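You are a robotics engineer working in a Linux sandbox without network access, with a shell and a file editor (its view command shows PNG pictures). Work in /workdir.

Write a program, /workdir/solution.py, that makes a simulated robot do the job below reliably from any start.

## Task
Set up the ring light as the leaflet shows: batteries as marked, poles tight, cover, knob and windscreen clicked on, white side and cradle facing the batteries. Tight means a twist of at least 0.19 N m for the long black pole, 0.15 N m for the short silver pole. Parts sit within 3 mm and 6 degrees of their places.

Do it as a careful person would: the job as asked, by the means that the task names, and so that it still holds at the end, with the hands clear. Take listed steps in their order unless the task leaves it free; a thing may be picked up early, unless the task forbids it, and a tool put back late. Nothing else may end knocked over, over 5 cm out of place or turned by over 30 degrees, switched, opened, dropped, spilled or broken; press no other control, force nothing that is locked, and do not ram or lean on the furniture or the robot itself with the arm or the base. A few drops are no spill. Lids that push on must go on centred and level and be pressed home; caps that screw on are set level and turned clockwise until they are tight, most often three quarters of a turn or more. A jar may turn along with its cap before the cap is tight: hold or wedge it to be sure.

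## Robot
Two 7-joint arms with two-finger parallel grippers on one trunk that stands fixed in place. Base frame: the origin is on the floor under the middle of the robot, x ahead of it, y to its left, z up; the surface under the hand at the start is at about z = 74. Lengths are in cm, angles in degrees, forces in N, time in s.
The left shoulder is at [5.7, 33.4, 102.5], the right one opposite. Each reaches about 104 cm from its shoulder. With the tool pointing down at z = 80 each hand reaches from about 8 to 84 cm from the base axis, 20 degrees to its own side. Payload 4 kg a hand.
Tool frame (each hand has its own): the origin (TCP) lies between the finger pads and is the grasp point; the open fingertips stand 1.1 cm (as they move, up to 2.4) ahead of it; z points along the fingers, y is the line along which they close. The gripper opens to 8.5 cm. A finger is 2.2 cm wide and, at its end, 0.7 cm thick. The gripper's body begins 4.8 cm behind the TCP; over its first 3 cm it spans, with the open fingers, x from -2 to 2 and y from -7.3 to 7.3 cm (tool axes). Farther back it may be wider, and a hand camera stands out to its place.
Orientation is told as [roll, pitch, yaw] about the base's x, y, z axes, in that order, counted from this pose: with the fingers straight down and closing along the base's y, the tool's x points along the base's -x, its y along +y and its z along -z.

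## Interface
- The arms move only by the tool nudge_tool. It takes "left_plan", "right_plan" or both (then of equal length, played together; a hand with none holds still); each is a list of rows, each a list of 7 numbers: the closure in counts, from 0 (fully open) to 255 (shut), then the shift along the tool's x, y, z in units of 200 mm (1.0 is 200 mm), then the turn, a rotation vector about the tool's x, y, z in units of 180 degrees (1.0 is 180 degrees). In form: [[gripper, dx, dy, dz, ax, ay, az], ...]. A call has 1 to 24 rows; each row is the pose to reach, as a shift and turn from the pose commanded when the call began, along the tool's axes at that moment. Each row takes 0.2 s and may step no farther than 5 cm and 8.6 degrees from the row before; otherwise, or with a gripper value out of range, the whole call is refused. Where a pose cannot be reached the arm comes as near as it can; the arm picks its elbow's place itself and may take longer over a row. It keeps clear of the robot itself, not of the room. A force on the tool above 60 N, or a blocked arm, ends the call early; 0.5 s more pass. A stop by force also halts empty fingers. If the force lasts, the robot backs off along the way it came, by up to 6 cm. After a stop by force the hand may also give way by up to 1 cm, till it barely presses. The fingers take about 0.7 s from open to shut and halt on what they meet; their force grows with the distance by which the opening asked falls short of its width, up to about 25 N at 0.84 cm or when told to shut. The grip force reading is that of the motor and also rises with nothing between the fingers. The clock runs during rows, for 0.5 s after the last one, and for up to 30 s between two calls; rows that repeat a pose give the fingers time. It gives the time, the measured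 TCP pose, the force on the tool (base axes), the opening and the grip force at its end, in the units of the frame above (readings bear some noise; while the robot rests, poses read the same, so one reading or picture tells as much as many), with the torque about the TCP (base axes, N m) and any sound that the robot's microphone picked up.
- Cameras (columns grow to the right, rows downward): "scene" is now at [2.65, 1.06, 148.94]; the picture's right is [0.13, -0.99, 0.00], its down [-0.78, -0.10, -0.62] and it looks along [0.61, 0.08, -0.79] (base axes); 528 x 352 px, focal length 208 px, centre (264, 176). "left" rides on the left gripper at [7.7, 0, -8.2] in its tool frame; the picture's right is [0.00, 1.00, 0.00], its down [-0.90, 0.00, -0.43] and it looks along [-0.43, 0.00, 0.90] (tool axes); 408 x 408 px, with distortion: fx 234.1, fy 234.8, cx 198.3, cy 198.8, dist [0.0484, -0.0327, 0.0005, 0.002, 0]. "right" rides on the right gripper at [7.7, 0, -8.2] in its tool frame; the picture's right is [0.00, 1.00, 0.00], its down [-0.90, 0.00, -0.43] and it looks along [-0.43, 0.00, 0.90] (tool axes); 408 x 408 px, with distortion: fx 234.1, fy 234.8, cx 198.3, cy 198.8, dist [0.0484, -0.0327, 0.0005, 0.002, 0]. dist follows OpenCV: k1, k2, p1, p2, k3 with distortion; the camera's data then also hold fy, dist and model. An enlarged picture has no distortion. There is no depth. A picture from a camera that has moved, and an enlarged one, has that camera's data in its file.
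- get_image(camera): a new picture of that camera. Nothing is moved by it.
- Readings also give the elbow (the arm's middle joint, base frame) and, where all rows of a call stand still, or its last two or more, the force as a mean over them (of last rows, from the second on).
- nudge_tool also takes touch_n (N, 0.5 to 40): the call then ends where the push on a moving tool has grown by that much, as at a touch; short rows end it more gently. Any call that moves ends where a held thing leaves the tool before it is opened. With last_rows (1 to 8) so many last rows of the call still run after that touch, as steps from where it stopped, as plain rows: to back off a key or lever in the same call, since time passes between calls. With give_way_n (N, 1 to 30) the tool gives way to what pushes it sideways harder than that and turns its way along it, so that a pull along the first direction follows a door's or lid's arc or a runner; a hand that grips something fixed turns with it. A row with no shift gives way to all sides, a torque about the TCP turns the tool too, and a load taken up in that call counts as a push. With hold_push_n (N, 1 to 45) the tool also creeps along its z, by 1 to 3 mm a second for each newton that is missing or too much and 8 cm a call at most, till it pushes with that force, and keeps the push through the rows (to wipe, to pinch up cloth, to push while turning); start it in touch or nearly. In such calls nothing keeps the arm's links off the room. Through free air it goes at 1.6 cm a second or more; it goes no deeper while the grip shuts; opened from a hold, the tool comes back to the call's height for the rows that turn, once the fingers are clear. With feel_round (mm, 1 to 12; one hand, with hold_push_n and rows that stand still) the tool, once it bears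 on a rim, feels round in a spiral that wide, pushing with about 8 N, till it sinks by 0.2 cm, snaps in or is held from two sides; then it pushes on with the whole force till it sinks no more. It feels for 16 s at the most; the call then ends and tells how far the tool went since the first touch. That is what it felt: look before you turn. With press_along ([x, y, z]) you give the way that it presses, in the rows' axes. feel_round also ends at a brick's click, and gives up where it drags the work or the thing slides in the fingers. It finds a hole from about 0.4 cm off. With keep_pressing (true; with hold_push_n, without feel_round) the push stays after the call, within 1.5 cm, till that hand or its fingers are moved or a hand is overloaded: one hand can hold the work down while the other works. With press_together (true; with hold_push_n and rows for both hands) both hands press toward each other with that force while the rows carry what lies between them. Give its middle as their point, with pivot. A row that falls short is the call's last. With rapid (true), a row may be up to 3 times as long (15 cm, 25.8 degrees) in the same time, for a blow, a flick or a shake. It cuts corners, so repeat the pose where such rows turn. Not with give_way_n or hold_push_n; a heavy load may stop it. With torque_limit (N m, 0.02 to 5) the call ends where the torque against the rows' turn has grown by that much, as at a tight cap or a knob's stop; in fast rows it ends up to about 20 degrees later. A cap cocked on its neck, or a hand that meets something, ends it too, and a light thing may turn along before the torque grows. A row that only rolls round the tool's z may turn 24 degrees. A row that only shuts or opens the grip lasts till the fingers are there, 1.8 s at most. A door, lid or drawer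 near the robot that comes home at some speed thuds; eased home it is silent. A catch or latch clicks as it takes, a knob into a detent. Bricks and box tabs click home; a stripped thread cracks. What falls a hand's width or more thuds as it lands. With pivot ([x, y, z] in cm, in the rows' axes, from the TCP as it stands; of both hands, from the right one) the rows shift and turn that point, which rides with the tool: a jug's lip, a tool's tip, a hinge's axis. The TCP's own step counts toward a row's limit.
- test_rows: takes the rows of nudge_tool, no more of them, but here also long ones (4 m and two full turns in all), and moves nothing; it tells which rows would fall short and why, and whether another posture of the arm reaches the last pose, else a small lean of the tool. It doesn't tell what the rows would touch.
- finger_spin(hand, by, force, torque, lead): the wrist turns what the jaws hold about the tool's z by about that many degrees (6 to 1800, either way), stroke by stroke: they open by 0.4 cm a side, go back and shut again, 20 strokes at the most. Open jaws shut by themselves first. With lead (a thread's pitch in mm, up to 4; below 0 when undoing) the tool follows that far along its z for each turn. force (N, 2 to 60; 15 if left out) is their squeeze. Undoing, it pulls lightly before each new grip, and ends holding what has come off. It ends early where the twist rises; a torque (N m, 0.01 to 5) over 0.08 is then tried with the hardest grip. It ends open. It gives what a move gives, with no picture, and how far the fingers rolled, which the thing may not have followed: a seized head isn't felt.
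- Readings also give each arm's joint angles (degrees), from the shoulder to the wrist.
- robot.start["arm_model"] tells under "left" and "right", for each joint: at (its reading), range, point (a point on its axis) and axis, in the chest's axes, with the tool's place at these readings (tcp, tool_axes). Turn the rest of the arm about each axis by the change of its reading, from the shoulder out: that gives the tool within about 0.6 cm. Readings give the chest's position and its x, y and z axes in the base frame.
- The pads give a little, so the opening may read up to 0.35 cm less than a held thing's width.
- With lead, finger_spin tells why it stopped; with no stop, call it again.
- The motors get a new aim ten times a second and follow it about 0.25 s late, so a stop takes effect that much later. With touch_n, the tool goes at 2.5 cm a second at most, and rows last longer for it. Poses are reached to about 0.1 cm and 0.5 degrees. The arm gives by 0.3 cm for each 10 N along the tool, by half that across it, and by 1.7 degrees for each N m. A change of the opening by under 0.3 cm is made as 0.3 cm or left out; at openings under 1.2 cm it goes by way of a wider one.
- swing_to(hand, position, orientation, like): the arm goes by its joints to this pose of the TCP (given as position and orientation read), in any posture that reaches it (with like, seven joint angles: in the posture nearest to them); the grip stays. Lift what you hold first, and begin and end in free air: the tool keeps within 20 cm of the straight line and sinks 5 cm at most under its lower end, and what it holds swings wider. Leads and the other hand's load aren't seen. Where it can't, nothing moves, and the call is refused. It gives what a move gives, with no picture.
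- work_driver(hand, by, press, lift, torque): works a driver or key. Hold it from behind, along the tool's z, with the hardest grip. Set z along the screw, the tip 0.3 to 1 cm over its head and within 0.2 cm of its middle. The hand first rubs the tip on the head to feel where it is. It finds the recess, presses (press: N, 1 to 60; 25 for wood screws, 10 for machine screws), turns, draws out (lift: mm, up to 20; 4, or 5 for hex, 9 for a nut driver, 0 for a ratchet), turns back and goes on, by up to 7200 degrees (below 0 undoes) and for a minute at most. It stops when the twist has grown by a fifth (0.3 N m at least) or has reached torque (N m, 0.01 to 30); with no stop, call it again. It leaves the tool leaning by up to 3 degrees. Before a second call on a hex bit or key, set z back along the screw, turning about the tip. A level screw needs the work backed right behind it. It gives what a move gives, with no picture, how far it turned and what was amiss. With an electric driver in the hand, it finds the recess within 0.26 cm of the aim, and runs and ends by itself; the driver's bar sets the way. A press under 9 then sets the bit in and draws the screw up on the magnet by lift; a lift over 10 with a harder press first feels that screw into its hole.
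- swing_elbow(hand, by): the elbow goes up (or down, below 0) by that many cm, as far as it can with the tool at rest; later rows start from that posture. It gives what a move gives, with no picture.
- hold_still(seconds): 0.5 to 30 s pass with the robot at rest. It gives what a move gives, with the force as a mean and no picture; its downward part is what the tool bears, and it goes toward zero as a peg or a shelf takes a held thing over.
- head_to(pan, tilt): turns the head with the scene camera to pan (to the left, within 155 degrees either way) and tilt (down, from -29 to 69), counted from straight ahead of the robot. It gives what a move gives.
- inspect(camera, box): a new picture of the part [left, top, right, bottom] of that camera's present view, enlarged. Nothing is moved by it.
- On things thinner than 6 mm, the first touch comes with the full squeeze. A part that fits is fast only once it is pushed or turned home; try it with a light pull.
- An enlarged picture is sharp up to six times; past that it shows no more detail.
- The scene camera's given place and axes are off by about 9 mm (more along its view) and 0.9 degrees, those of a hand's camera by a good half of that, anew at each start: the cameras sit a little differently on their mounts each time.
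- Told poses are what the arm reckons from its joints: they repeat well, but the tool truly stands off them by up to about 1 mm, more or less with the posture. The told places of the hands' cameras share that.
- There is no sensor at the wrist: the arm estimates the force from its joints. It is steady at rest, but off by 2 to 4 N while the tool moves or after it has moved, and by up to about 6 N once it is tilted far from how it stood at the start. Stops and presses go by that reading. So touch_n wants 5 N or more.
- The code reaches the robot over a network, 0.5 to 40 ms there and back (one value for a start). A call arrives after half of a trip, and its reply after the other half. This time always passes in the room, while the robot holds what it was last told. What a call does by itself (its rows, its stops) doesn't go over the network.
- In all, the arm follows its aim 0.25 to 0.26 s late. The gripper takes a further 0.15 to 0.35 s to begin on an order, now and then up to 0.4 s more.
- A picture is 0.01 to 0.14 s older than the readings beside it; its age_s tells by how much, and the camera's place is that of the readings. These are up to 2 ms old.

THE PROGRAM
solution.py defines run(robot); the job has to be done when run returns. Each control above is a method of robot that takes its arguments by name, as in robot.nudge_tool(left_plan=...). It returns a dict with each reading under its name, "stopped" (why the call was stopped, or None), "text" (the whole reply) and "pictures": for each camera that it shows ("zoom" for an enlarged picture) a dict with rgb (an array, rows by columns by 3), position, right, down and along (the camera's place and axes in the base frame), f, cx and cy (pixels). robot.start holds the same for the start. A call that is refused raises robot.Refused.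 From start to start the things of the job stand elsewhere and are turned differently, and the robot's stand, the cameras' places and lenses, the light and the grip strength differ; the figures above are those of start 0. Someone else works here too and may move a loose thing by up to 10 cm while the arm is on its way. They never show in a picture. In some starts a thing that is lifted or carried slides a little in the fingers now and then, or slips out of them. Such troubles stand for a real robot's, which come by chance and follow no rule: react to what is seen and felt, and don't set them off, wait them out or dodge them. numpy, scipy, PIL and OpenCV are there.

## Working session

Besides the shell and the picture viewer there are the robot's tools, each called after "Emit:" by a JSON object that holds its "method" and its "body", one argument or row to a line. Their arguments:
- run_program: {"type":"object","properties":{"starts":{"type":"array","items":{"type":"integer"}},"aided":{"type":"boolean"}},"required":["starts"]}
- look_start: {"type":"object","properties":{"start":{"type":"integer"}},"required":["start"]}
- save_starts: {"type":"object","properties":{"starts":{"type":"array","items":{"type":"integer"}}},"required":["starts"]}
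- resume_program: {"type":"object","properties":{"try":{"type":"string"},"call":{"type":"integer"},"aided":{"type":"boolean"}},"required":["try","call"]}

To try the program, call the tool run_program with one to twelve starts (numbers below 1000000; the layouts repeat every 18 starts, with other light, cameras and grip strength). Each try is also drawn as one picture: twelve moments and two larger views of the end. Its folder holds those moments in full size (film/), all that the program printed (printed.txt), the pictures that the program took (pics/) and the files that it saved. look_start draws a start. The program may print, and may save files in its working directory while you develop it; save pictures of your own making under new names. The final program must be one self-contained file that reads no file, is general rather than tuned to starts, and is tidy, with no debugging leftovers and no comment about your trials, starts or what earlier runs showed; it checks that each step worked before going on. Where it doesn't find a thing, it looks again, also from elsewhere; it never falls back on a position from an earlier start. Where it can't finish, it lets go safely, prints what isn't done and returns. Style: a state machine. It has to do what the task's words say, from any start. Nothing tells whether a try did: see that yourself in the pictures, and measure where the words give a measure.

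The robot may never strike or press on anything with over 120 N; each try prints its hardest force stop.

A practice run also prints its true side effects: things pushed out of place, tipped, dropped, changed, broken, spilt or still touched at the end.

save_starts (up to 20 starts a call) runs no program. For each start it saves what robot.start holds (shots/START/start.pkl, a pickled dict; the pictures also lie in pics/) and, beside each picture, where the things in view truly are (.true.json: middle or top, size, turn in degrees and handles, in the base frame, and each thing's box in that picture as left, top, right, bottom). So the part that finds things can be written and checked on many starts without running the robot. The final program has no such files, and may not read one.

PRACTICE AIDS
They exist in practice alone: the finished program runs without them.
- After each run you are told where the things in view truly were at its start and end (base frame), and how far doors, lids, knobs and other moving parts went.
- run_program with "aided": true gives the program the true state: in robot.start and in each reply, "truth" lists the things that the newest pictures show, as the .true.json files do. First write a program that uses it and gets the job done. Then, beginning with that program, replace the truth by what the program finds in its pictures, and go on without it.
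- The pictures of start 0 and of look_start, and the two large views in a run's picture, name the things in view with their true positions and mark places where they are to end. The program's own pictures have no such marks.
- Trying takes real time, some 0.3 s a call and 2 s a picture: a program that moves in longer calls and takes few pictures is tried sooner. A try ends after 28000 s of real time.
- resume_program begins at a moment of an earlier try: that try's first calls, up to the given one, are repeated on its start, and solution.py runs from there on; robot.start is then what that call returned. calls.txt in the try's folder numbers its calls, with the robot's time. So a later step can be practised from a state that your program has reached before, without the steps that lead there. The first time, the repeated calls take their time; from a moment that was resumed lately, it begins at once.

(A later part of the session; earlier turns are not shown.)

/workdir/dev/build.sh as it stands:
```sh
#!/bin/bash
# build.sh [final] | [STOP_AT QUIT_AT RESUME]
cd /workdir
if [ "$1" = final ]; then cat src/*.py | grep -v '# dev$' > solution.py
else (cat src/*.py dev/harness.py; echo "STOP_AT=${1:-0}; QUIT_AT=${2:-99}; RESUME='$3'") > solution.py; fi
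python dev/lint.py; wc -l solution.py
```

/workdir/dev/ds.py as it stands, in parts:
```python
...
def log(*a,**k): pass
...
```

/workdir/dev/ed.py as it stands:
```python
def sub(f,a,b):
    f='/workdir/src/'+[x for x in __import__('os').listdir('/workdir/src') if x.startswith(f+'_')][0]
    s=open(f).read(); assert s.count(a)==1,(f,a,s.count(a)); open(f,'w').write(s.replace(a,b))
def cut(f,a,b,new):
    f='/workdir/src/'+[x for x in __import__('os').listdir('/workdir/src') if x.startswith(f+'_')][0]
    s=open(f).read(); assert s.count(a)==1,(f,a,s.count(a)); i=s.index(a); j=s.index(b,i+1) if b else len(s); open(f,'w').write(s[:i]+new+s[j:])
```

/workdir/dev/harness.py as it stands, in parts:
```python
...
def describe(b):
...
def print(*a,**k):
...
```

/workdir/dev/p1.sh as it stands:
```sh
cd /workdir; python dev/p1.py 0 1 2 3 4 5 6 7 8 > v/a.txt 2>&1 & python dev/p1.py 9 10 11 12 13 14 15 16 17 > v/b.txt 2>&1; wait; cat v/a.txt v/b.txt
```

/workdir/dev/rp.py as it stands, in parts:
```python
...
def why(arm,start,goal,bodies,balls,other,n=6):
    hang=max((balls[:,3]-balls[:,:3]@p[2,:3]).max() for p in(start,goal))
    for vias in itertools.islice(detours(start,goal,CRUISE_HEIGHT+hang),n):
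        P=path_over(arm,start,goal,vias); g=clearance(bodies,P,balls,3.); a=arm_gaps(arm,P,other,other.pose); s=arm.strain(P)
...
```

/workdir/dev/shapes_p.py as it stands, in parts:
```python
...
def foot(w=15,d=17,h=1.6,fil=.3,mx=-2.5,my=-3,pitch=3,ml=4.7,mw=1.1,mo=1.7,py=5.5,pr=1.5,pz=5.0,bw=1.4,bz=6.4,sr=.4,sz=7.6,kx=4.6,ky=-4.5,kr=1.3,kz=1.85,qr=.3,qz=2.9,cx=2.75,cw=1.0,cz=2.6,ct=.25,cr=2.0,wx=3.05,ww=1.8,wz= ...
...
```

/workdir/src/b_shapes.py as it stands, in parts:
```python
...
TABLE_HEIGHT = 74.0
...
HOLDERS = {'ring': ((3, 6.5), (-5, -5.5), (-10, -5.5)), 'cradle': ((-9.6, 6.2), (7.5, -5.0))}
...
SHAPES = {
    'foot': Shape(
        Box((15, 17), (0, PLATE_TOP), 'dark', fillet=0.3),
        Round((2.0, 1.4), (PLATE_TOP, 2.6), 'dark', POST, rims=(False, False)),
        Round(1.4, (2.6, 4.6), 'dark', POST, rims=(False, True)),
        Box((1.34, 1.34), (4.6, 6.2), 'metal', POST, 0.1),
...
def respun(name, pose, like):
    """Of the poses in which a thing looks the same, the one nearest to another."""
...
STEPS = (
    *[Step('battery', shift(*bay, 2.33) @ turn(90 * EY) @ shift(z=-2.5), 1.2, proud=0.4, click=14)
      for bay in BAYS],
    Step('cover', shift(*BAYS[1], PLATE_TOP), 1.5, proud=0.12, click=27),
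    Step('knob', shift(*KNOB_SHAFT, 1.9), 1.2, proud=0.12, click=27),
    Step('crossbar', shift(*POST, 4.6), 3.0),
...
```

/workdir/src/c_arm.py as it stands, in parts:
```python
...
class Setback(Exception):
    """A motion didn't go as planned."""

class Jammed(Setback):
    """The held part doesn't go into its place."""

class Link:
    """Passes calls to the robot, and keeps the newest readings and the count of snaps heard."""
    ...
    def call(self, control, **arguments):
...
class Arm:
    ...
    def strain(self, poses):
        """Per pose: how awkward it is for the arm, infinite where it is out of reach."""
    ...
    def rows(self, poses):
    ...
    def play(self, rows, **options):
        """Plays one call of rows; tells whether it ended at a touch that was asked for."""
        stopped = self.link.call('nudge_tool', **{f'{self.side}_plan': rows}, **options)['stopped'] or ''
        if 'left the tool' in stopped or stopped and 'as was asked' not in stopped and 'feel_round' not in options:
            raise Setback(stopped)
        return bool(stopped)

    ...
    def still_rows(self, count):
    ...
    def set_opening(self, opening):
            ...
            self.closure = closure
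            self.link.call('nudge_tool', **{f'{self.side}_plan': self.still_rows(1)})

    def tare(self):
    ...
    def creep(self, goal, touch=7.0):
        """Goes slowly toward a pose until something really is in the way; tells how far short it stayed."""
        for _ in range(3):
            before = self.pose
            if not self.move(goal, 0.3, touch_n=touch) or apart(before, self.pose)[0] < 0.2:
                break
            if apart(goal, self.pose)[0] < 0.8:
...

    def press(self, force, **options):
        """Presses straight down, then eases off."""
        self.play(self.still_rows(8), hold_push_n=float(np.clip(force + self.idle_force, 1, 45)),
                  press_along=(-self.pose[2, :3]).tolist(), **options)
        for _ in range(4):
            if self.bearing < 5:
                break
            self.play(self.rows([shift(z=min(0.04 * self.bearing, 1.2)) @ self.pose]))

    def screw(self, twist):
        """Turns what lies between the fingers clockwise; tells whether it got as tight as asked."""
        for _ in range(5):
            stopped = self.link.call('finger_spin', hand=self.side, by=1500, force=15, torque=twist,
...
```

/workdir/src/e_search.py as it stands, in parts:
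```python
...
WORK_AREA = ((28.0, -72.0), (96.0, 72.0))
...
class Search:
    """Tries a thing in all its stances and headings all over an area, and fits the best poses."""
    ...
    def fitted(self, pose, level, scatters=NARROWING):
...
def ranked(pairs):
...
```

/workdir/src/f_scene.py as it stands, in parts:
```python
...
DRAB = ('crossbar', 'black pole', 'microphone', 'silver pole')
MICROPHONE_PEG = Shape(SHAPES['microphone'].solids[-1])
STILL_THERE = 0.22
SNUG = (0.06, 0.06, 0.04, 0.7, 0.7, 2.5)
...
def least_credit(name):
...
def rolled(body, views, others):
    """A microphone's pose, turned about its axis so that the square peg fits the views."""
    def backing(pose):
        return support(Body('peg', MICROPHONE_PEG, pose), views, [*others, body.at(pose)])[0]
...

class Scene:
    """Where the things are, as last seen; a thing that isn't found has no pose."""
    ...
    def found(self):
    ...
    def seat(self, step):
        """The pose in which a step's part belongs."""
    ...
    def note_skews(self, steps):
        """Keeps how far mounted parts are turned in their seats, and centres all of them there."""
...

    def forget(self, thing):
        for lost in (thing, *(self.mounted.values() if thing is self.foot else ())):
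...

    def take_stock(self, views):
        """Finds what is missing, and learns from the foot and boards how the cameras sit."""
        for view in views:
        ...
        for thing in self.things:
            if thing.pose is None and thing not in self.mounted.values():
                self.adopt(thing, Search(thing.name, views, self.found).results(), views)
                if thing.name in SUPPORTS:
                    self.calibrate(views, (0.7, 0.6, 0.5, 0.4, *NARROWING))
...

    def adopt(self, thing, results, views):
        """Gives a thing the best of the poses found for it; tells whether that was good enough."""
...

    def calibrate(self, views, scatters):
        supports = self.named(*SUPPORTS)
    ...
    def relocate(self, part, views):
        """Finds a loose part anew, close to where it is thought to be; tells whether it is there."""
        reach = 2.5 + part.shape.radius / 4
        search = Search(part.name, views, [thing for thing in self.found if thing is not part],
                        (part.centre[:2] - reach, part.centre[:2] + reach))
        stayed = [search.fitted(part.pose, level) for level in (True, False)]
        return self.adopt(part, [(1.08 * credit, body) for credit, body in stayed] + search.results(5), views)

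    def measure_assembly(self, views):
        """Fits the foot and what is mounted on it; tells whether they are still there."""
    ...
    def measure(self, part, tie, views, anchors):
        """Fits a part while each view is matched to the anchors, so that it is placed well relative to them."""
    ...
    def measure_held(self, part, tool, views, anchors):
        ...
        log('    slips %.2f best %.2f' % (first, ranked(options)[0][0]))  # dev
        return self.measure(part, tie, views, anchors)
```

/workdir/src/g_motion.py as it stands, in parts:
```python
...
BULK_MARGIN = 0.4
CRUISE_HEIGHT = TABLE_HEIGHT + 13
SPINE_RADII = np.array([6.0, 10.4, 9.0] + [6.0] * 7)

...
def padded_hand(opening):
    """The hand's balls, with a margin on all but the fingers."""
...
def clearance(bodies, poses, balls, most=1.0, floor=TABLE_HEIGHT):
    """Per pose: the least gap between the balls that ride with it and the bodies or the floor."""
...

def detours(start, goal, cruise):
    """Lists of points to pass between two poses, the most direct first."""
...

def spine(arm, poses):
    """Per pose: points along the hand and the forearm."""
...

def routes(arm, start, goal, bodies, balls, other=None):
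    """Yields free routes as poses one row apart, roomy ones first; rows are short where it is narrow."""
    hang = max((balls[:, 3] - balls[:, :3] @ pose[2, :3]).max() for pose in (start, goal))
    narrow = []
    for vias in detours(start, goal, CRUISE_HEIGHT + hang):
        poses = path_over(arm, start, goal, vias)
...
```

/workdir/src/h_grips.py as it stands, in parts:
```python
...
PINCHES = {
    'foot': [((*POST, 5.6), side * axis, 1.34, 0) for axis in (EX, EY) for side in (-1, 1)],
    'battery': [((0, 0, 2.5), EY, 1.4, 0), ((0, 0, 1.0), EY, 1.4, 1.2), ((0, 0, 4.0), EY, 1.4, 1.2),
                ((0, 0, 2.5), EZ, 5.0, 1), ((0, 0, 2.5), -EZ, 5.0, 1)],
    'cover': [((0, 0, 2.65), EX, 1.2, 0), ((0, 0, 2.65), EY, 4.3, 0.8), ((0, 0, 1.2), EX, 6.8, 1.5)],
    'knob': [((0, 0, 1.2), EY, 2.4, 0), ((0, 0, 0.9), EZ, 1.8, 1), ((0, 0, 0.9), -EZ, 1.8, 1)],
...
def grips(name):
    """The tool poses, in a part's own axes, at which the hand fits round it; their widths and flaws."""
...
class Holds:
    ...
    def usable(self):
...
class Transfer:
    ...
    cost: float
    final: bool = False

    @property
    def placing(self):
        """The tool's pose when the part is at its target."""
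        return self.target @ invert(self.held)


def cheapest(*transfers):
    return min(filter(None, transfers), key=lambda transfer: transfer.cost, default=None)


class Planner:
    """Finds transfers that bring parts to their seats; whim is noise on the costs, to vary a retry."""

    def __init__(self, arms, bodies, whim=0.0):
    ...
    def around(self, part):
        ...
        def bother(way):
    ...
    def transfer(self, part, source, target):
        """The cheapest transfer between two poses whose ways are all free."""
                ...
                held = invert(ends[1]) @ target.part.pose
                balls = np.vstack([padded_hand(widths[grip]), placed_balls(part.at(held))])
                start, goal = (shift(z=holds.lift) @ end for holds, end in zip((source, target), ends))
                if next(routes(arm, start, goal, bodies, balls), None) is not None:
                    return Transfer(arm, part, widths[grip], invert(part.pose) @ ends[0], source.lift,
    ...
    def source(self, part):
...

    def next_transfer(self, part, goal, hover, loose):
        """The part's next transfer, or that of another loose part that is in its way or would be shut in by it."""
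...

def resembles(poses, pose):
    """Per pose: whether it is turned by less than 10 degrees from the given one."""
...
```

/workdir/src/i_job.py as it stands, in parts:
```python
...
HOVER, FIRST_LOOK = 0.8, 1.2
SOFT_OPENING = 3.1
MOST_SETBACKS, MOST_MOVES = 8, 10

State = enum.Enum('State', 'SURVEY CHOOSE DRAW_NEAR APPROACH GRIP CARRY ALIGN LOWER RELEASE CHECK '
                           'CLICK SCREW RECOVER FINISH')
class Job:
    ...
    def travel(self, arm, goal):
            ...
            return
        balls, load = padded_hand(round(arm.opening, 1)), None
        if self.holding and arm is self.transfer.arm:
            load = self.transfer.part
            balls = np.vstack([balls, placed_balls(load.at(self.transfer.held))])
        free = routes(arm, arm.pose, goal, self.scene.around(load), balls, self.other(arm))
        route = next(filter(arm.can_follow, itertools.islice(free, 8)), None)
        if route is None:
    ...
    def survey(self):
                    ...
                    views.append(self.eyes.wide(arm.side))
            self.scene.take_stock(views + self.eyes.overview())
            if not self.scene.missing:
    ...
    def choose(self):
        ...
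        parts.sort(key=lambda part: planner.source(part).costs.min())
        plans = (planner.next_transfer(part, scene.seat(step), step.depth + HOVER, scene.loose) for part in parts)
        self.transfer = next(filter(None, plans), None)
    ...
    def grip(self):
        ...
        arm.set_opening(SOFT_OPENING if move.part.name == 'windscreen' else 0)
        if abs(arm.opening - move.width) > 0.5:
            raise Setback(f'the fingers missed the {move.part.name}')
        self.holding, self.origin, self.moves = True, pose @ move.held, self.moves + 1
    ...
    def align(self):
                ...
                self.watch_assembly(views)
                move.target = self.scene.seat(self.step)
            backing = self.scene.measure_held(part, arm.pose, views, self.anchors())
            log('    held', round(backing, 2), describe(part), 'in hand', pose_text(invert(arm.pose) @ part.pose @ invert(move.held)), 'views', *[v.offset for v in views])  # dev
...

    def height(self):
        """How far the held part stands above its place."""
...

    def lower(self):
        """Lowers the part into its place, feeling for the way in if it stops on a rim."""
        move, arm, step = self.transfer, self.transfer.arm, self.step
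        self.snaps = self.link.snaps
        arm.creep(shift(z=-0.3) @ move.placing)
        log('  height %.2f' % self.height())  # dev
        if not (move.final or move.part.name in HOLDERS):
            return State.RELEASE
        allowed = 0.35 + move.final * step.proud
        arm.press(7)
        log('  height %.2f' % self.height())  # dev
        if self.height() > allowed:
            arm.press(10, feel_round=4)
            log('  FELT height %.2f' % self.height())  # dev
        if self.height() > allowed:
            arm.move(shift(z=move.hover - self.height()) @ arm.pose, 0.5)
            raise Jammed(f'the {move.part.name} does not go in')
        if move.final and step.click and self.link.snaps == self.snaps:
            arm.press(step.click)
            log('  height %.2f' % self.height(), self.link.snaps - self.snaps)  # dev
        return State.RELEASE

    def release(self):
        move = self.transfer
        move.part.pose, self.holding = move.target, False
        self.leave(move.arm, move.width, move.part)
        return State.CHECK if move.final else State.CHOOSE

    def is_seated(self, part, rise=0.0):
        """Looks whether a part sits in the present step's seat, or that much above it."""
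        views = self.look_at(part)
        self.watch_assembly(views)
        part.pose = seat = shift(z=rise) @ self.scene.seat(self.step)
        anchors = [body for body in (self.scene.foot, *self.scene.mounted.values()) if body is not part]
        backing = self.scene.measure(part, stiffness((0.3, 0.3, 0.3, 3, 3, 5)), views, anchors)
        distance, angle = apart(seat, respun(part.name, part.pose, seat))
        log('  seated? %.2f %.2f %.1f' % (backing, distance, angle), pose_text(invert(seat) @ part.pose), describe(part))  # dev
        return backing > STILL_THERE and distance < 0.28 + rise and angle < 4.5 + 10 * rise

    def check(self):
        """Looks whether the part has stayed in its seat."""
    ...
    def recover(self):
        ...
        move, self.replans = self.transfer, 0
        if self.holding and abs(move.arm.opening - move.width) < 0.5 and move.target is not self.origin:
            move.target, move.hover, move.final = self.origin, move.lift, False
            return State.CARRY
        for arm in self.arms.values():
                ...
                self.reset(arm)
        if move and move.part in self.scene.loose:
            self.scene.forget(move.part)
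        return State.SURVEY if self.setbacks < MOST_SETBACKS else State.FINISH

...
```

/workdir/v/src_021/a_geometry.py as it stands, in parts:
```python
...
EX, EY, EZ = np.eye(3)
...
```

View /workdir/v/a.png

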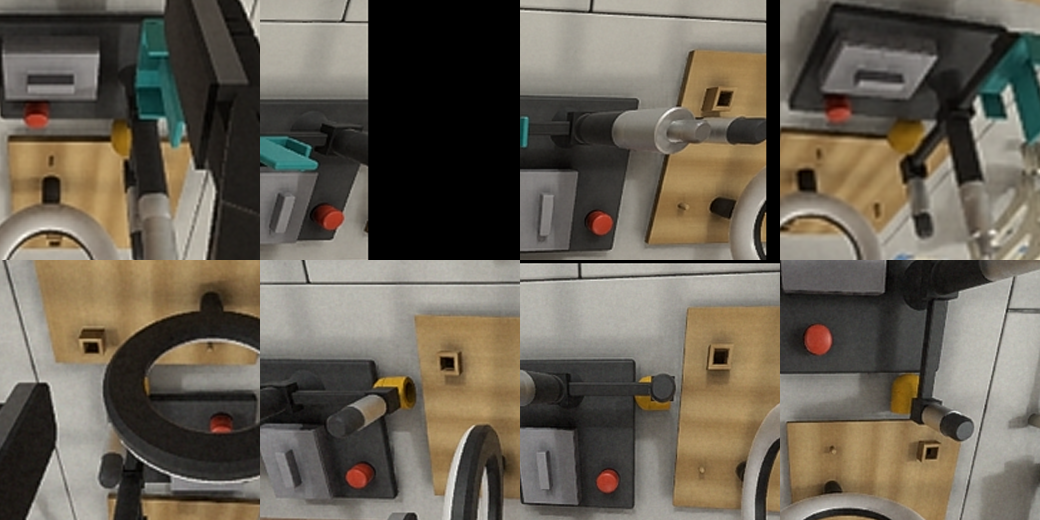

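```bash
cd /workdir && cat > /tmp/e.py <<'E'
exec(open('/workdir/dev/ed.py').read())
# ---- arm
cut('c','class Jammed(Setback):','class Link:','')
sub('c','''        if 'left the tool' in stopped or stopped and 'as was asked' not in stopped and 'feel_round' not in options:
            raise Setback(stopped)
''','''        touched = 'as was asked' in stopped or 'left the tool' in stopped or 'feel_round' in options
        if stopped and not (options and touched):
            raise Setback(stopped)
''')
sub('c','''"""Plays one call of rows; tells whether it ended at a touch that was asked for."""''','''"""Plays one call of rows; tells whether it ended at a touch that its options felt for."""''')
sub('c','''            self.link.call('nudge_tool', **{f'{self.side}_plan': self.still_rows(1)})
''','''            for _ in range(3):
                if not self.link.call('nudge_tool', **{f'{self.side}_plan': self.still_rows(1)})['stopped']:
                    break
''')
cut('c','    def press(self','    def screw(','''    def press(self, force, **options):
        """Presses straight down, then eases off; tells the pose that it reached."""
        self.play(self.still_rows(8), hold_push_n=float(np.clip(force + self.idle_force, 1, 45)),
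                  press_along=(-self.pose[2, :3]).tolist(), **options)
        reached = self.pose
        for _ in range(4):
            if self.bearing < 5 or self.pose[2, 3] > reached[2, 3] + 0.1:
                break
            self.play(self.rows([shift(z=min(0.04 * self.bearing, 1.2)) @ self.pose]))
        return reached

''')
# ---- scene
sub('f','''MICROPHONE_PEG = Shape(SHAPES['microphone'].solids[-1])
''','''MICROPHONE_BARREL, MICROPHONE_PEG = Shape(*SHAPES['microphone'].solids[:-1]), Shape(SHAPES['microphone'].solids[-1])
''')
cut('f','    def backing(pose):','class Scene:','''    options, others = [(0.35, body.pose)], [*others, Body('barrel', MICROPHONE_BARREL, body.pose)]
    for angle in range(-45, 45, 15) if body.name == 'microphone' else ():
        peg = Body('peg', MICROPHONE_PEG, body.pose @ turn(angle * EZ))
        fit({peg: stiffness((0.06, 0.06, 0.1, 0.3, 0.3, 15), peg.pose[:3, :3])}, views, others,
            np.repeat(NARROWING[-4:], 2))
        options.append((support(peg, views, others)[0] - 0.002 * apart(peg.pose, body.pose)[1],
                        frame_along(body.pose[:3, 2], peg.pose[:3, 0], body.pose[:3, 3])))
    return ranked(options)[0][1]


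''')
sub('f','''    def take_stock(self, views):
        """Finds what is missing, and learns from the foot and boards how the cameras sit."""''','''    def take_stock(self, views, doubted=None):
        """Finds what is missing or in doubt, and learns from the foot and boards how the cameras sit."""''')
sub('f','''            if thing.pose is None and thing not in self.mounted.values():
                self.adopt(thing, Search(thing.name, views, self.found).results(), views)
''','''            if (thing.pose is None or thing is doubted) and thing not in self.mounted.values():
                self.locate(thing, views)
''')
cut('f','    def adopt(self','    def calibrate(','''    def locate(self, thing, views, area=WORK_AREA, tries=8):
        """Looks for a thing all over an area, and where it was; tells whether it is found."""
        search = Search(thing.name, views, [other for other in self.found if other is not thing], area)
        stayed = [search.fitted(thing.pose, level) for level in (True, False) if thing.pose is not None]
        results = [(1.08 * credit, body) for credit, body in stayed] + search.results(tries)
        credit, best = ranked([(0, None), *results])[0]
        log('  adopt', thing.name, np.array([r[0] for r in results[:5]]), best and describe(best))  # dev
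        if credit < least_credit(thing.name):
            self.forget(thing)
            return False
        pose = rolled(best, views, self.around(thing))
        thing.pose = pose if thing.pose is None else respun(thing.name, pose, thing.pose)
        return True

''')
cut('f','        reach = 2.5 + part.shape.radius / 4','    def measure_assembly','''        reach = 2.5 + part.shape.radius / 4
        return self.locate(part, views, (part.centre[:2] - reach, part.centre[:2] + reach), 5)

''')
sub('f','''        return self.measure(part, tie, views, anchors)
''','''        backing = self.measure(part, tie, views, anchors)
        part.pose = rolled(part, views, others)
        return backing
''')
sub('f','''    def forget(self, thing):''','''    def square_up(self, name):
        """Takes a mounted part to be turned straight in its seat."""
        self.skews.update((step, 0) for step in self.mounted if step.name == name)
        self.note_skews([])

    def coming(self):
        """The parts that are still to be mounted, in their order, as they will then sit."""
        return [Body(step.name, SHAPES[step.name], self.seat(step)) for step in STEPS if step not in self.mounted]

    def forget(self, thing):''')
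# ---- motion
sub('g','''CRUISE_HEIGHT = TABLE_HEIGHT + 13
''','''# Heights above the table at which a hand gets about, and how unwelcome each is when empty and when loaded.
CRUISE = ((6, 30, 0), (9.5, 25, 3), (13, 0, 7), (18, 5, 12), (23, 10, 17), (29, 16, 23), (37, 24, 31))
''')
cut('g','def detours(','def spine(','''def detours(start, goal, hang, loaded):
    """Lists of points to pass between two poses, the handiest first; hang is how far the load reaches down."""
    a, b = start[:3, 3], goal[:3, 3]
    levels = [(bother[loaded], TABLE_HEIGHT + height + hang) for height, *bother in CRUISE]
    if length((b - a)[:2]) < 7 and apart(start, goal)[1] < 50:
        levels.append((-1, max(a[2], b[2])))
    for _, height, bow in sorted((bother + bow, height, bow) for bother, height in levels for bow in (0, 10, 20)):
        first, last = (np.maximum(point, (-np.inf, -np.inf, height)) for point in (a, b))
        yield [first, (first + last) / 2 - bow * EX, last]
    dice = np.random.default_rng(0)
    for _ in range(50):
        yield [np.append(point[:2] + dice.normal(0, 6, 2), dice.choice(levels)[1]) for point in (a, b)]


''')
sub('g','def routes(arm, start, goal, bodies, balls, other=None):','def routes(arm, start, goal, bodies, opening, load=None, other=None):')
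sub('g','''    hang = max((balls''','''    balls = np.vstack([padded_hand(round(opening, 1)), *([placed_balls(load)] if load else [])])
    hang = max((balls''')
sub('g','detours(start, goal, CRUISE_HEIGHT + hang)','detours(start, goal, hang, bool(load))')
# ---- planner
sub('h','''                balls = np.vstack([padded_hand(widths[grip]), placed_balls(part.at(held))])
''','')
sub('h','routes(arm, start, goal, bodies, balls)','routes(arm, start, goal, bodies, widths[grip], part.at(held))')
cut('h','    def next_transfer(','def resembles(','''    def is_shut_in(self, part, coming):
        """Whether a loose part is in the next part's seat, or hard to get at once those before it are mounted."""
        if clearance([part], np.array([shift(z=z) @ coming[0].pose for z in (0, 1, 2)]), coming[0].shape.balls).min() < 0:
            return True
        earlier = list(itertools.takewhile(lambda body: body.name != part.name, coming))
        if not earlier or earlier[0].distance(part.centre) > 8:
            return False
        now, later = self.source(part), Planner(self.arms, [*self.bodies, *earlier]).source(part)
        return later.costs.min() > now.costs.min() + 2 or later.usable.sum() < 0.3 * now.usable.sum()

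    def next_transfer(self, part, hover, loose, coming):
        """The part's next transfer, or that of another loose part that is in its way or would be shut in by it."""
        others, goal = [other for other in loose if other is not part], coming[0].pose
        for other in others:
            aside = self.is_shut_in(other, coming) and self.set_aside(other, coming[0].centre)
            if aside:
                return aside
        best = self.bring(part, goal, hover)
        for place in (part.centre, coming[0].centre):
            for _, other in ranked((-other.distance(place), other) for other in others)[:2]:
                if (not best or best.cost > 7) and other.distance(place) < 16:
                    freed = Planner(self.arms, self.around(other)).bring(part, goal, hover)
                    aside = freed and self.set_aside(other, place)
                    best = cheapest(best, aside and dataclasses.replace(aside, cost=aside.cost + freed.cost))
        return best


''')
sub('h','''    final: bool = False
''','''    final: bool = False
    jams: int = 0
''')
# ---- job
sub('i','''        balls, load = padded_hand(round(arm.opening, 1)), None
        if self.holding and arm is self.transfer.arm:
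            load = self.transfer.part
            balls = np.vstack([balls, placed_balls(load.at(self.transfer.held))])
        free = routes(arm, arm.pose, goal, self.scene.around(load), balls, self.other(arm))
''','''        part = self.transfer.part if self.holding and arm is self.transfer.arm else None
        load = part and part.at(self.transfer.held)
        free = routes(arm, arm.pose, goal, self.scene.around(part), arm.opening, load, self.other(arm))
''')
sub('i','self.scene.take_stock(views + self.eyes.overview())','self.scene.take_stock(views + self.eyes.overview(), self.transfer and self.transfer.part)')
sub('i','planner.next_transfer(part, scene.seat(step), step.depth + HOVER, scene.loose)','planner.next_transfer(part, step.depth + HOVER, scene.loose, scene.coming())')
sub('i','''SOFT_OPENING = 3.1
''','''SOFT_OPENING = 3.1
# How far the microphone's square peg is turned from where it seems to fit, on each attempt to put it in.
PEG_TWISTS = (0, 0, 9, -9, 18, -18)
''')
sub('i','''                move.target = self.scene.seat(self.step)
''','''                move.target = self.scene.seat(self.step) @ turn((part.name == 'microphone') * PEG_TWISTS[move.jams] * EZ)
''')
cut('i','    def height(self):','    def is_seated(','''    def lower(self):
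        """Lowers the part into its place, feeling for the way in if it stops on a rim."""
        move, arm, step = self.transfer, self.transfer.arm, self.step
        self.snaps = self.link.snaps
        arm.creep(shift(z=-0.3) @ move.placing)
        log('  height %.2f' % move.height(arm.pose))  # dev
        if not (move.final or move.part.name in HOLDERS) or not move.is_held:
            return State.RELEASE
        height, proud = move.height(arm.pose), move.final * step.proud
        if height > proud + 0.12:
            height = move.height(arm.press(7))
            log('  height %.2f' % height)  # dev
        if height > proud + 0.35:
            height = move.height(arm.press(10, feel_round=4))
            log('  FELT height %.2f' % height)  # dev
        if height > proud + 0.35:
            arm.move(shift(z=move.hover + FIRST_LOOK - height) @ arm.pose, 0.5)
            move.jams += 1
            if move.jams >= (len(PEG_TWISTS) if move.part.name == 'microphone' else 3):
                raise Setback(f'the {move.part.name} does not go in')
            return State.ALIGN
        if move.final and step.click and self.link.snaps == self.snaps:
            arm.press(step.click)
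            log('  height %.2f' % move.height(arm.pose), self.link.snaps - self.snaps)  # dev
        return State.RELEASE

    def release(self):
        """Lets go of the part; one that is in the crossbar first steers that square to the foot."""
        move, arm = self.transfer, self.transfer.arm
        if move.final and self.step.parent == 'crossbar':
            before = self.scene.seat(self.step)
            self.scene.square_up('crossbar')
            move.target = self.scene.seat(self.step)
            if apart(before, move.target)[0] > 0.12:
                arm.move(move.target @ invert(before) @ arm.pose, 0.2)
        move.part.pose, self.holding = move.target, False
        self.leave(arm, move.width, move.part)
        return State.CHECK if move.final else State.CHOOSE

''')
sub('h','''        return self.target @ invert(self.held)
''','''        return self.target @ invert(self.held)

    @property
    def is_held(self):
        return abs(self.arm.opening - self.width) < 0.5

    def height(self, tool):
        """How far the part stands above its target when the tool is at a pose."""
        return (self.part.at(tool @ self.held).centre - self.part.at(self.target).centre)[2]
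''')
sub('i','''        if abs(arm.opening - move.width) > 0.5:
            raise Setback(f'the fingers missed''','''        if not move.is_held:
            raise Setback(f'the fingers missed''')
sub('i','''        if self.holding and abs(move.arm.opening - move.width) < 0.5 and move.target is not self.origin:
            move.target, move.hover, move.final = self.origin, move.lift, False
''','''        if self.holding and move.is_held and move.target is not self.origin:
            move.target, move.hover, move.final, move.jams = self.origin, move.lift, False, 0
''')
sub('i','''        if move and move.part in self.scene.loose:
            self.scene.forget(move.part)
''','')
E
python /tmp/e.py && sed -i 's/P.next_transfer(part,foot.pose@seat,hover,\(.*\))$/P.next_transfer(part,hover,\1,[Body(n,SHAPES[n],foot.pose@p) for n,p,_ in ST[len(done)-1:]])/' dev/p1.py && sed -i 's/detours(start,goal,CRUISE_HEIGHT+hang)/detours(start,goal,hang,False)/' dev/rp.py && dev/build.sh 0 4 && time dev/p1.sh | cut -c1-260
```

```text
2314 solution.py
0 bat L0>0/6.6 L0>1/0.9 8s|bat L30>30/3.2|sil (ring) R0>0/8.4 R15>15/5.8 L45>45/2.2 7s|rin R15>15/2.8
1 bat L41>30/4.3|bat L30>30/5.0
2 kno L1>0/5.9 R45>45/2.6|bla R15>15/7.5 L30>60/2.3 20s
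3 bat R0>1/6.6 R1>1/1.3 7s
4 sil (ring) R0>0/8.8 R15>15/5.9 L30>60/2.0 7s|mic R45>45/2.7
5 bat L0>0/5.8 L0>1/1.1 8s|kno (silver pole) L17>45/4.1 L0>0/0.2|win (ring) R0>0/7.9 R21>21/6.6 R47>45/2.3 9s
6 bat L30>30/5.0|sil (ring) R0>0/9.3 R15>21/6.5 L45>45/2.2 7s|win L30>30/2.7|rin R0>0/4.2 L30>30/1.4
7 bat L1>0/5.6 L0>1/1.1 8s|cro (microphone) R25>21/5.8 L0>0/0.7|mic L30>60/3.4
8 bat L0>1/4.5|bat FAIL 14s|mic (ring) R14>15/10.2 R15>15/6.5 R45>45/2.6 10s
9 bat L0>0/3.1|bla (ring) R0>0/4.9 (windscreen) L15>15/3.7 R0>0/0.1 5s|sil R45>45/2.6
10 bat L0>1/2.6|bat L1>0/6.2 L0>1/1.0 8s|bla (ring) R0>0/11.1 R15>15/6.5 L33>60/2.9 8s|sil (ring) R0>0/2.6 L0>0/0.0 4s
11 bat L1>0/2.7|bat L0>0/2.6|sil (ring) R15>15/4.7 R15>15/0.5|mic R15>15/8.5 L45>45/2.3 13s|rin R0>0/4.8 R30>30/1.0
12 bat L19>30/2.5|kno L45>45/4.9|win L21>15/5.8 R30>60/2.1
13 bat L33>15/2.5|cro (silver pole) R0>0/4.5 L15>15/1.0|rin L60>60/3.3
14 cro (microphone) L45>45/6.2 L0>0/0.5|mic L45>45/3.6|win L30>60/2.5
15 sil R60>60/3.3
16 cro (windscreen) R1>0/4.2 L15>15/1.0|mic (ring) R0>0/9.8 R15>15/6.6 L45>45/2.5 7s|rin R0>0/4.4 R45>45/1.8
17 bat L14>14/5.9 R1>1/1.1 9s|kno R45>45/3.2|bla R15>15/8.3 L30>60/2.4 16s|sil (ring) R0>0/9.2 R15>15/5.8 L45>45/2.2 6s|cra L30>30/3.2
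real	3m53.429s
user	7m2.187s
sys	0m11.772s
```

```bash
cd /workdir && cat > dev/p3.py <<'E'
exec(open('/workdir/dev/ds.py').read())
def layout(s):
    d=pickle.load(open(glob.glob(f'/workdir/runs/01[678]_start{s+18}/shots.pkl')[0],'rb'))
    class R: start=d['start']
    link=Link(R); arms=[Arm(link,k) for k in SIDES]
    B=[Body(n,SHAPES[n],p) for n,p in pickle.load(open(f'/workdir/v/layout{s}.pkl','rb'))]; foot=B[0]
    back=max(placed_balls(b)[:,0].max()+(8 if b.name=='board' else 3) for b in B)
    B.append(Body('behind',Shape(Box((40,160),(0,12),'any')),shift(back+20,0,74)))
    if s in(13,16,17): foot.pose=shift(-4.5 if s<17 else -2.7)@foot.pose
    return arms,B,foot
E
cat > /tmp/a.py <<'E'
exec(open('/workdir/dev/p3.py').read())
for s in range(18):
    arms,B,foot=layout(s); P=Planner(arms,B); C=[Body(t.name,SHAPES[t.name],foot.pose@t.seat) for t in STEPS]
    for p in B:
        if p.name in PINCHES and p is not foot:
            E=list(itertools.takewhile(lambda b:b.name!=p.name,C))
            if E and min(e.distance(p.centre) for e in E)<8:
                n,l=P.source(p),Planner(arms,B+E).source(p)
                if l.usable.sum()<.5*n.usable.sum(): print(s,p.name,'%.1f %.1f'%(n.costs.min(),l.costs.min()),n.usable.sum(),l.usable.sum())
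arms,B,foot=layout(8); P=Planner(arms,B)
for p in B:
    if p.name=='battery': H=P.source(p); print(p.centre,p.pose[:3,2],H.costs.min(),H.usable.sum(),sorted((round(float(o.distance(p.centre)),2),o.name) for o in B if o is not p)[:4])
E
python /tmp/a.py; python dev/lay.py 8
```

```text
7 microphone 0.2 0.4 41 8
9 microphone 0.0 0.0 1429 371
13 silver pole 0.0 0.0 211 14
14 microphone 0.0 0.0 1316 359
16 windscreen 0.1 inf 85 0
[71.11 38.43 75.77] [ 0.49 -0.87 -0.  ] 0.04778298667811128 103 [(0.7, 'board'), (4.31, 'crossbar'), (5.6, 'racks'), (6.8, 'battery')]
[64.32 44.82 74.68] [-0.89  0.45  0.  ] 0.09902202715104366 36 [(1.86, 'board'), (3.77, 'racks'), (4.95, 'knob'), (6.8, 'battery')]
[63.41 32.93 75.78] [0.35 0.94 0.  ] inf 0 [(0.69, 'board'), (1.3, 'racks'), (6.81, 'cover'), (8.71, 'battery')]
```

View /workdir/v/a.png

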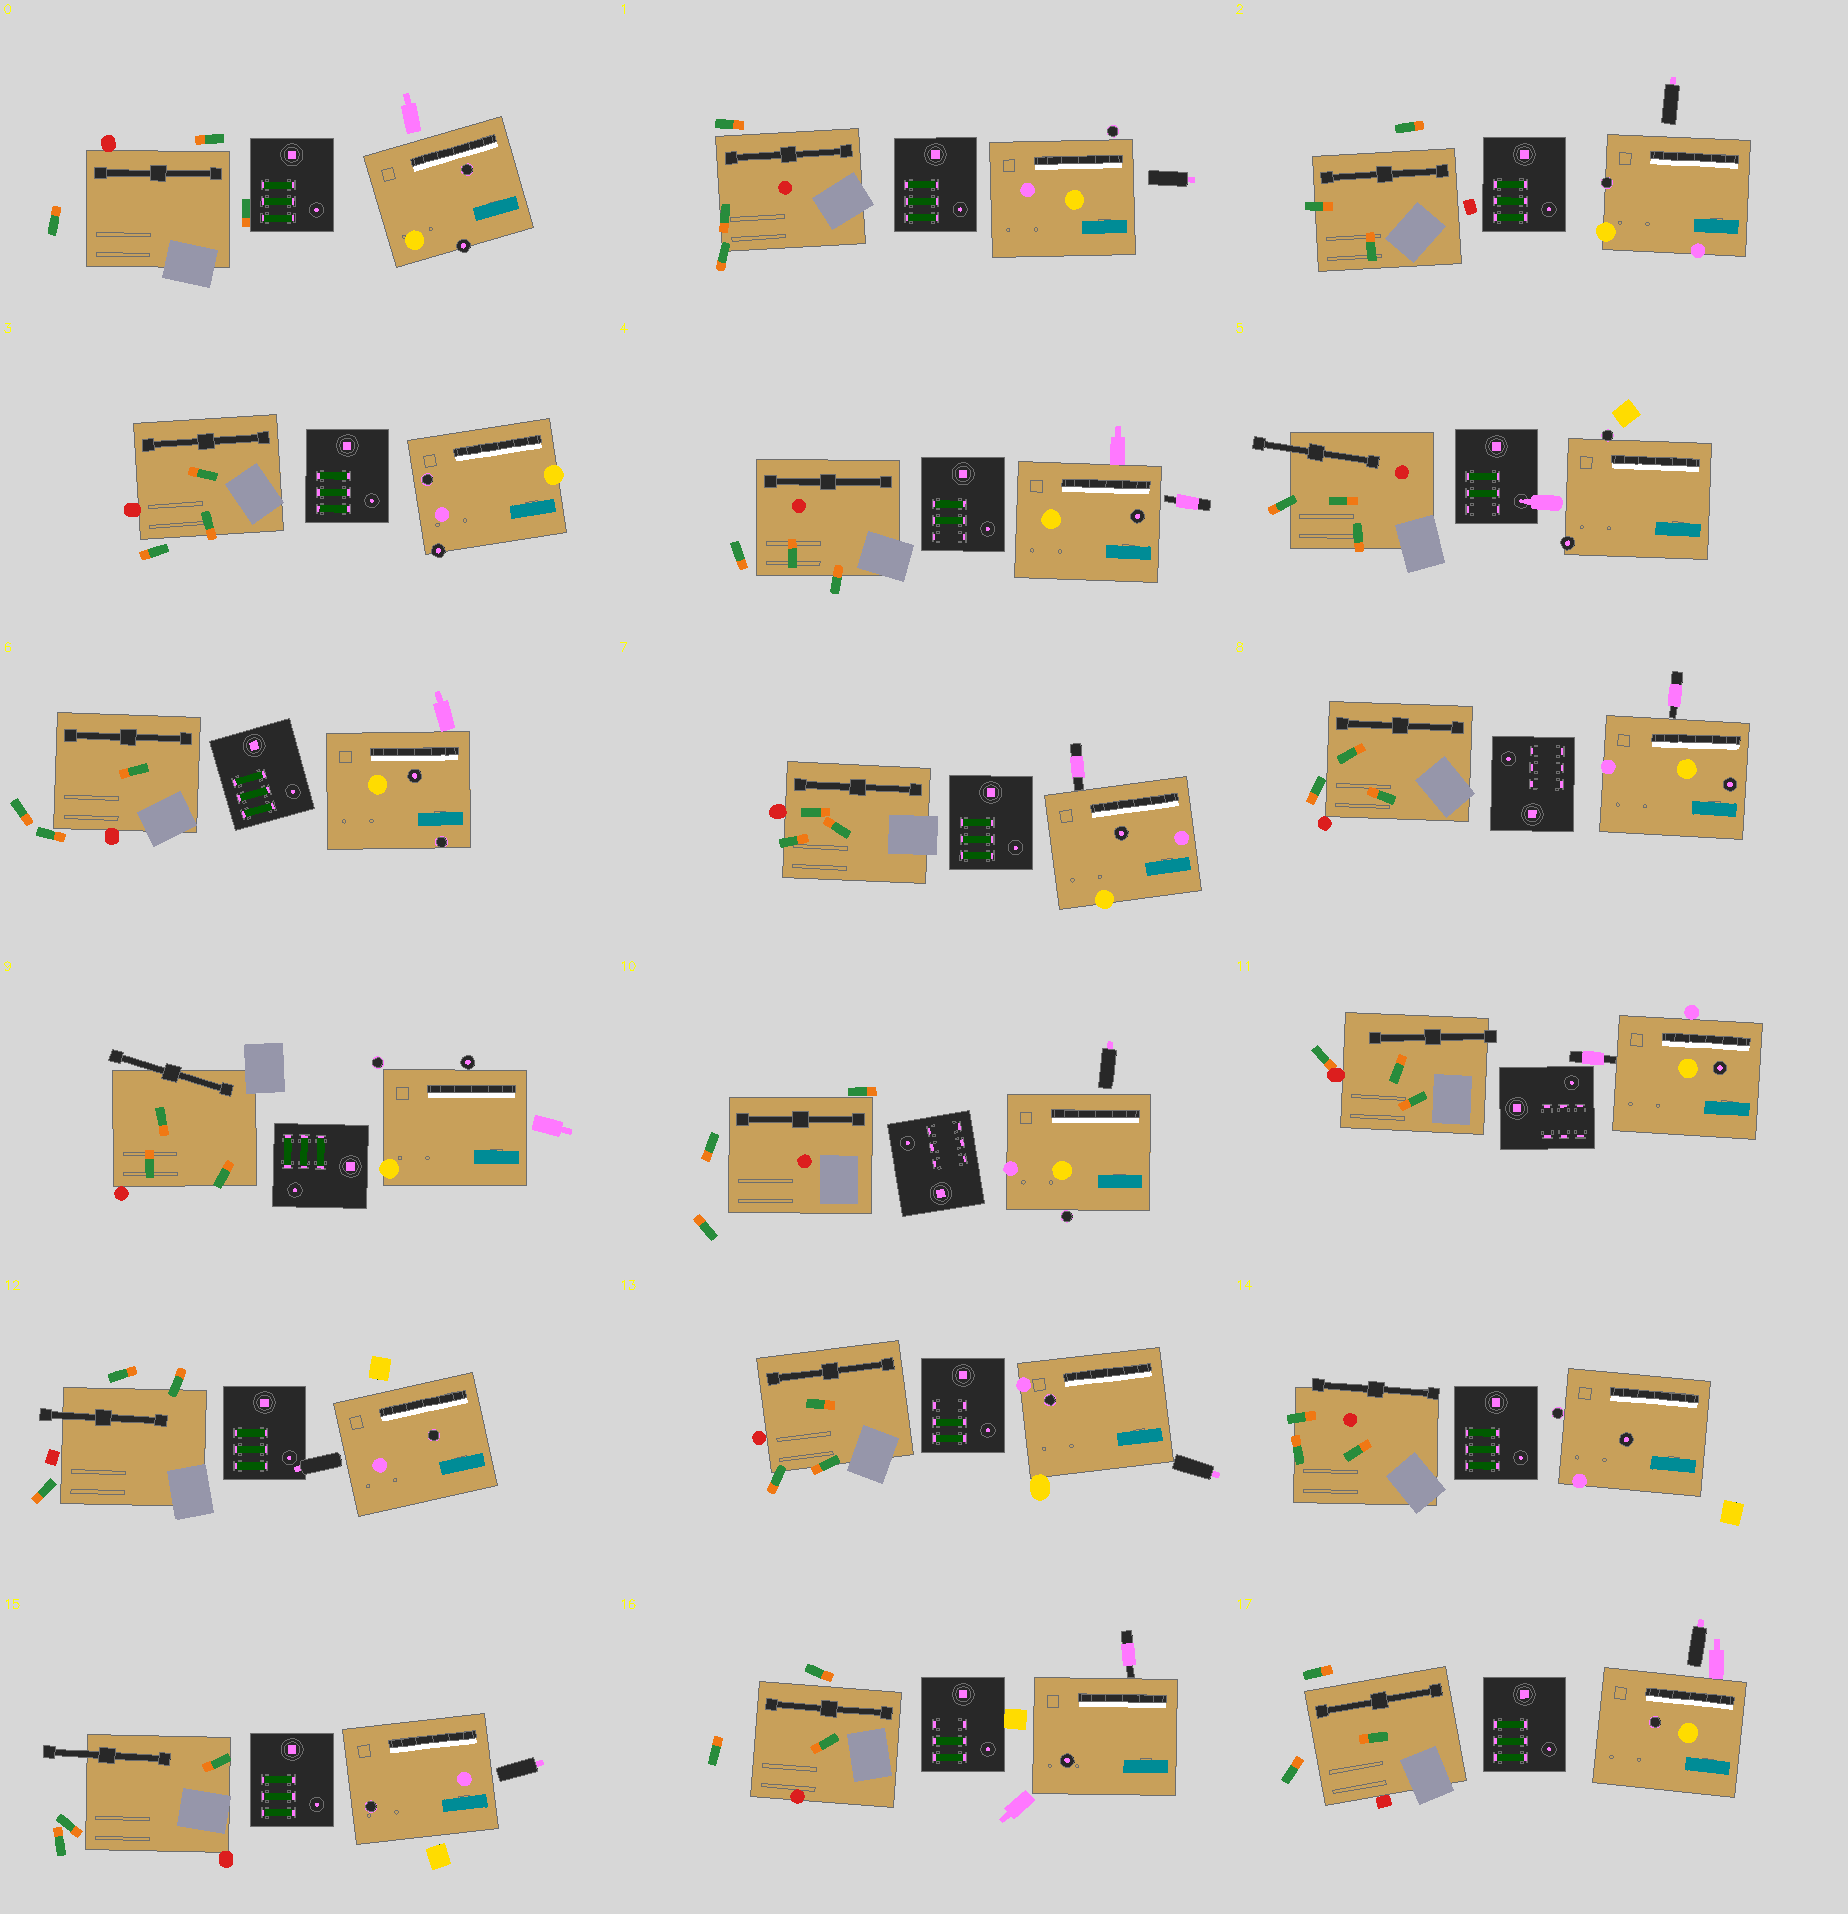

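```bash
cd /workdir && cat > /tmp/a.py <<'E'
exec(open('/workdir/dev/p3.py').read())
arms,B,foot=layout(8); P=Planner(arms,B)
p=[b for b in B if b.name=='battery'][2]; H=P.source(p); G,W,F=grips('battery')
idx=np.argwhere(H.poses[...,2,2]<-0.99)
for g,s in idx:
    T=H.poses[g,s]; gaps={o.name:clearance([o],T[None],padded_hand(W[g]+.6))[0] for o in B if o is not p}
    if gaps['board']>-1 and T[2,3]>77.3: print(G[g][:3,3],W[g],T[2,3].round(2),{k:round(float(v),2) for k,v in gaps.items() if v<.3},arms[0].strain(T[None]))
r=[b for b in B if b.name=='racks'][0]; print(apply(invert(r.pose)@p.pose,[(0,0,0),(0,0,5)]))
E
python /tmp/a.py | head -40
```

```text
[ 1.92 -0.    2.5 ] 1.4 77.7 {'board': 0.16, 'racks': -0.55} [0.12]
[ 1.92 -0.    2.  ] 1.4 77.7 {'board': 0.16, 'racks': -0.39} [0.12]
[ 1.92 -0.    3.  ] 1.4 77.7 {'board': 0.17, 'racks': -0.6} [0.12]
[ 1.92 -0.    1.7 ] 1.4 77.7 {'board': 0.16, 'racks': -0.38} [0.12]
[ 1.92 -0.    3.3 ] 1.4 77.7 {'board': 0.17, 'racks': -0.63} [0.12]
[-1.92  0.    2.5 ] 1.4 77.7 {'board': 0.16, 'racks': -0.55} [0.18]
[-1.92  0.    3.  ] 1.4 77.7 {'board': 0.17, 'racks': -0.6} [0.18]
[-1.92  0.    2.  ] 1.4 77.7 {'board': 0.16, 'racks': -0.39} [0.18]
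[-1.92  0.    3.3 ] 1.4 77.7 {'board': 0.17, 'racks': -0.63} [0.18]
[-1.92  0.    1.7 ] 1.4 77.7 {'board': 0.16, 'racks': -0.38} [0.18]
[ 1.92 -0.    1.  ] 1.4 77.7 {'board': 0.16, 'racks': -0.45} [0.12]
[ 1.92 -0.    0.5 ] 1.4 77.7 {'board': 0.16, 'racks': -0.45} [0.12]
[ 1.92 -0.    1.5 ] 1.4 77.7 {'board': 0.16, 'racks': -0.45} [0.12]
[ 1.92 -0.    0.2 ] 1.4 77.7 {'board': 0.16, 'racks': -0.38} [0.12]
[ 1.92 -0.    1.8 ] 1.4 77.7 {'board': 0.16, 'racks': -0.35} [0.12]
[-1.92  0.    1.  ] 1.4 77.7 {'board': 0.16, 'racks': -0.45} [0.18]
[-1.92  0.    1.5 ] 1.4 77.7 {'board': 0.16, 'racks': -0.45} [0.18]
[-1.92  0.    0.5 ] 1.4 77.7 {'board': 0.16, 'racks': -0.45} [0.18]
[-1.92  0.    1.8 ] 1.4 77.7 {'board': 0.16, 'racks': -0.35} [0.18]
[-1.92  0.    0.2 ] 1.4 77.7 {'board': 0.16, 'racks': -0.38} [0.18]
[ 1.92 -0.    4.  ] 1.4 77.7 {'board': 0.17, 'racks': -0.6} [0.11]
[ 1.92 -0.    3.5 ] 1.4 77.7 {'board': 0.17, 'racks': -0.6} [0.12]
[ 1.92 -0.    4.5 ] 1.4 77.7 {'board': 0.17, 'racks': -0.6} [0.11]
[ 1.92 -0.    3.2 ] 1.4 77.7 {'board': 0.17, 'racks': -0.61} [0.12]
[ 1.92 -0.    4.8 ] 1.4 77.7 {'board': 0.17, 'racks': -0.5} [0.11]
[-1.92  0.    4.  ] 1.4 77.7 {'board': 0.17, 'racks': -0.6} [0.19]
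[-1.92  0.    4.5 ] 1.4 77.7 {'board': 0.17, 'racks': -0.6} [0.19]
[-1.92  0.    3.5 ] 1.4 77.7 {'board': 0.17, 'racks': -0.6} [0.18]
[-1.92  0.    4.8 ] 1.4 77.7 {'board': 0.17, 'racks': -0.5} [0.19]
[-1.92  0.    3.2 ] 1.4 77.7 {'board': 0.17, 'racks': -0.61} [0.18]
[1.57 0.   2.5 ] 5.0 77.35 {'board': 0.27, 'racks': -0.52} [inf]
[1.57 0.5  2.5 ] 5.0 77.34 {'board': 0.26, 'racks': -0.52} [inf]
[ 1.57 -0.5   2.5 ] 5.0 77.35 {'board': 0.27, 'racks': -0.27} [2.26]
[1.57 0.8  2.5 ] 5.0 77.34 {'board': 0.26, 'racks': -0.52} [inf]
[ 1.57 -0.8   2.5 ] 5.0 77.36 {'board': 0.27, 'racks': 0.01} [2.25]
[1.57 0.   2.5 ] 5.0 77.35 {'board': 0.27, 'racks': -0.52} [0.03]
[ 1.57 -0.5   2.5 ] 5.0 77.35 {'board': 0.27, 'racks': -0.27} [0.03]
[1.57 0.5  2.5 ] 5.0 77.34 {'board': 0.26, 'racks': -0.52} [0.03]
[ 1.57 -0.8   2.5 ] 5.0 77.36 {'board': 0.27, 'racks': 0.01} [0.03]
[1.57 0.8  2.5 ] 5.0 77.34 {'board': 0.26, 'racks': -0.52} [0.03]
```

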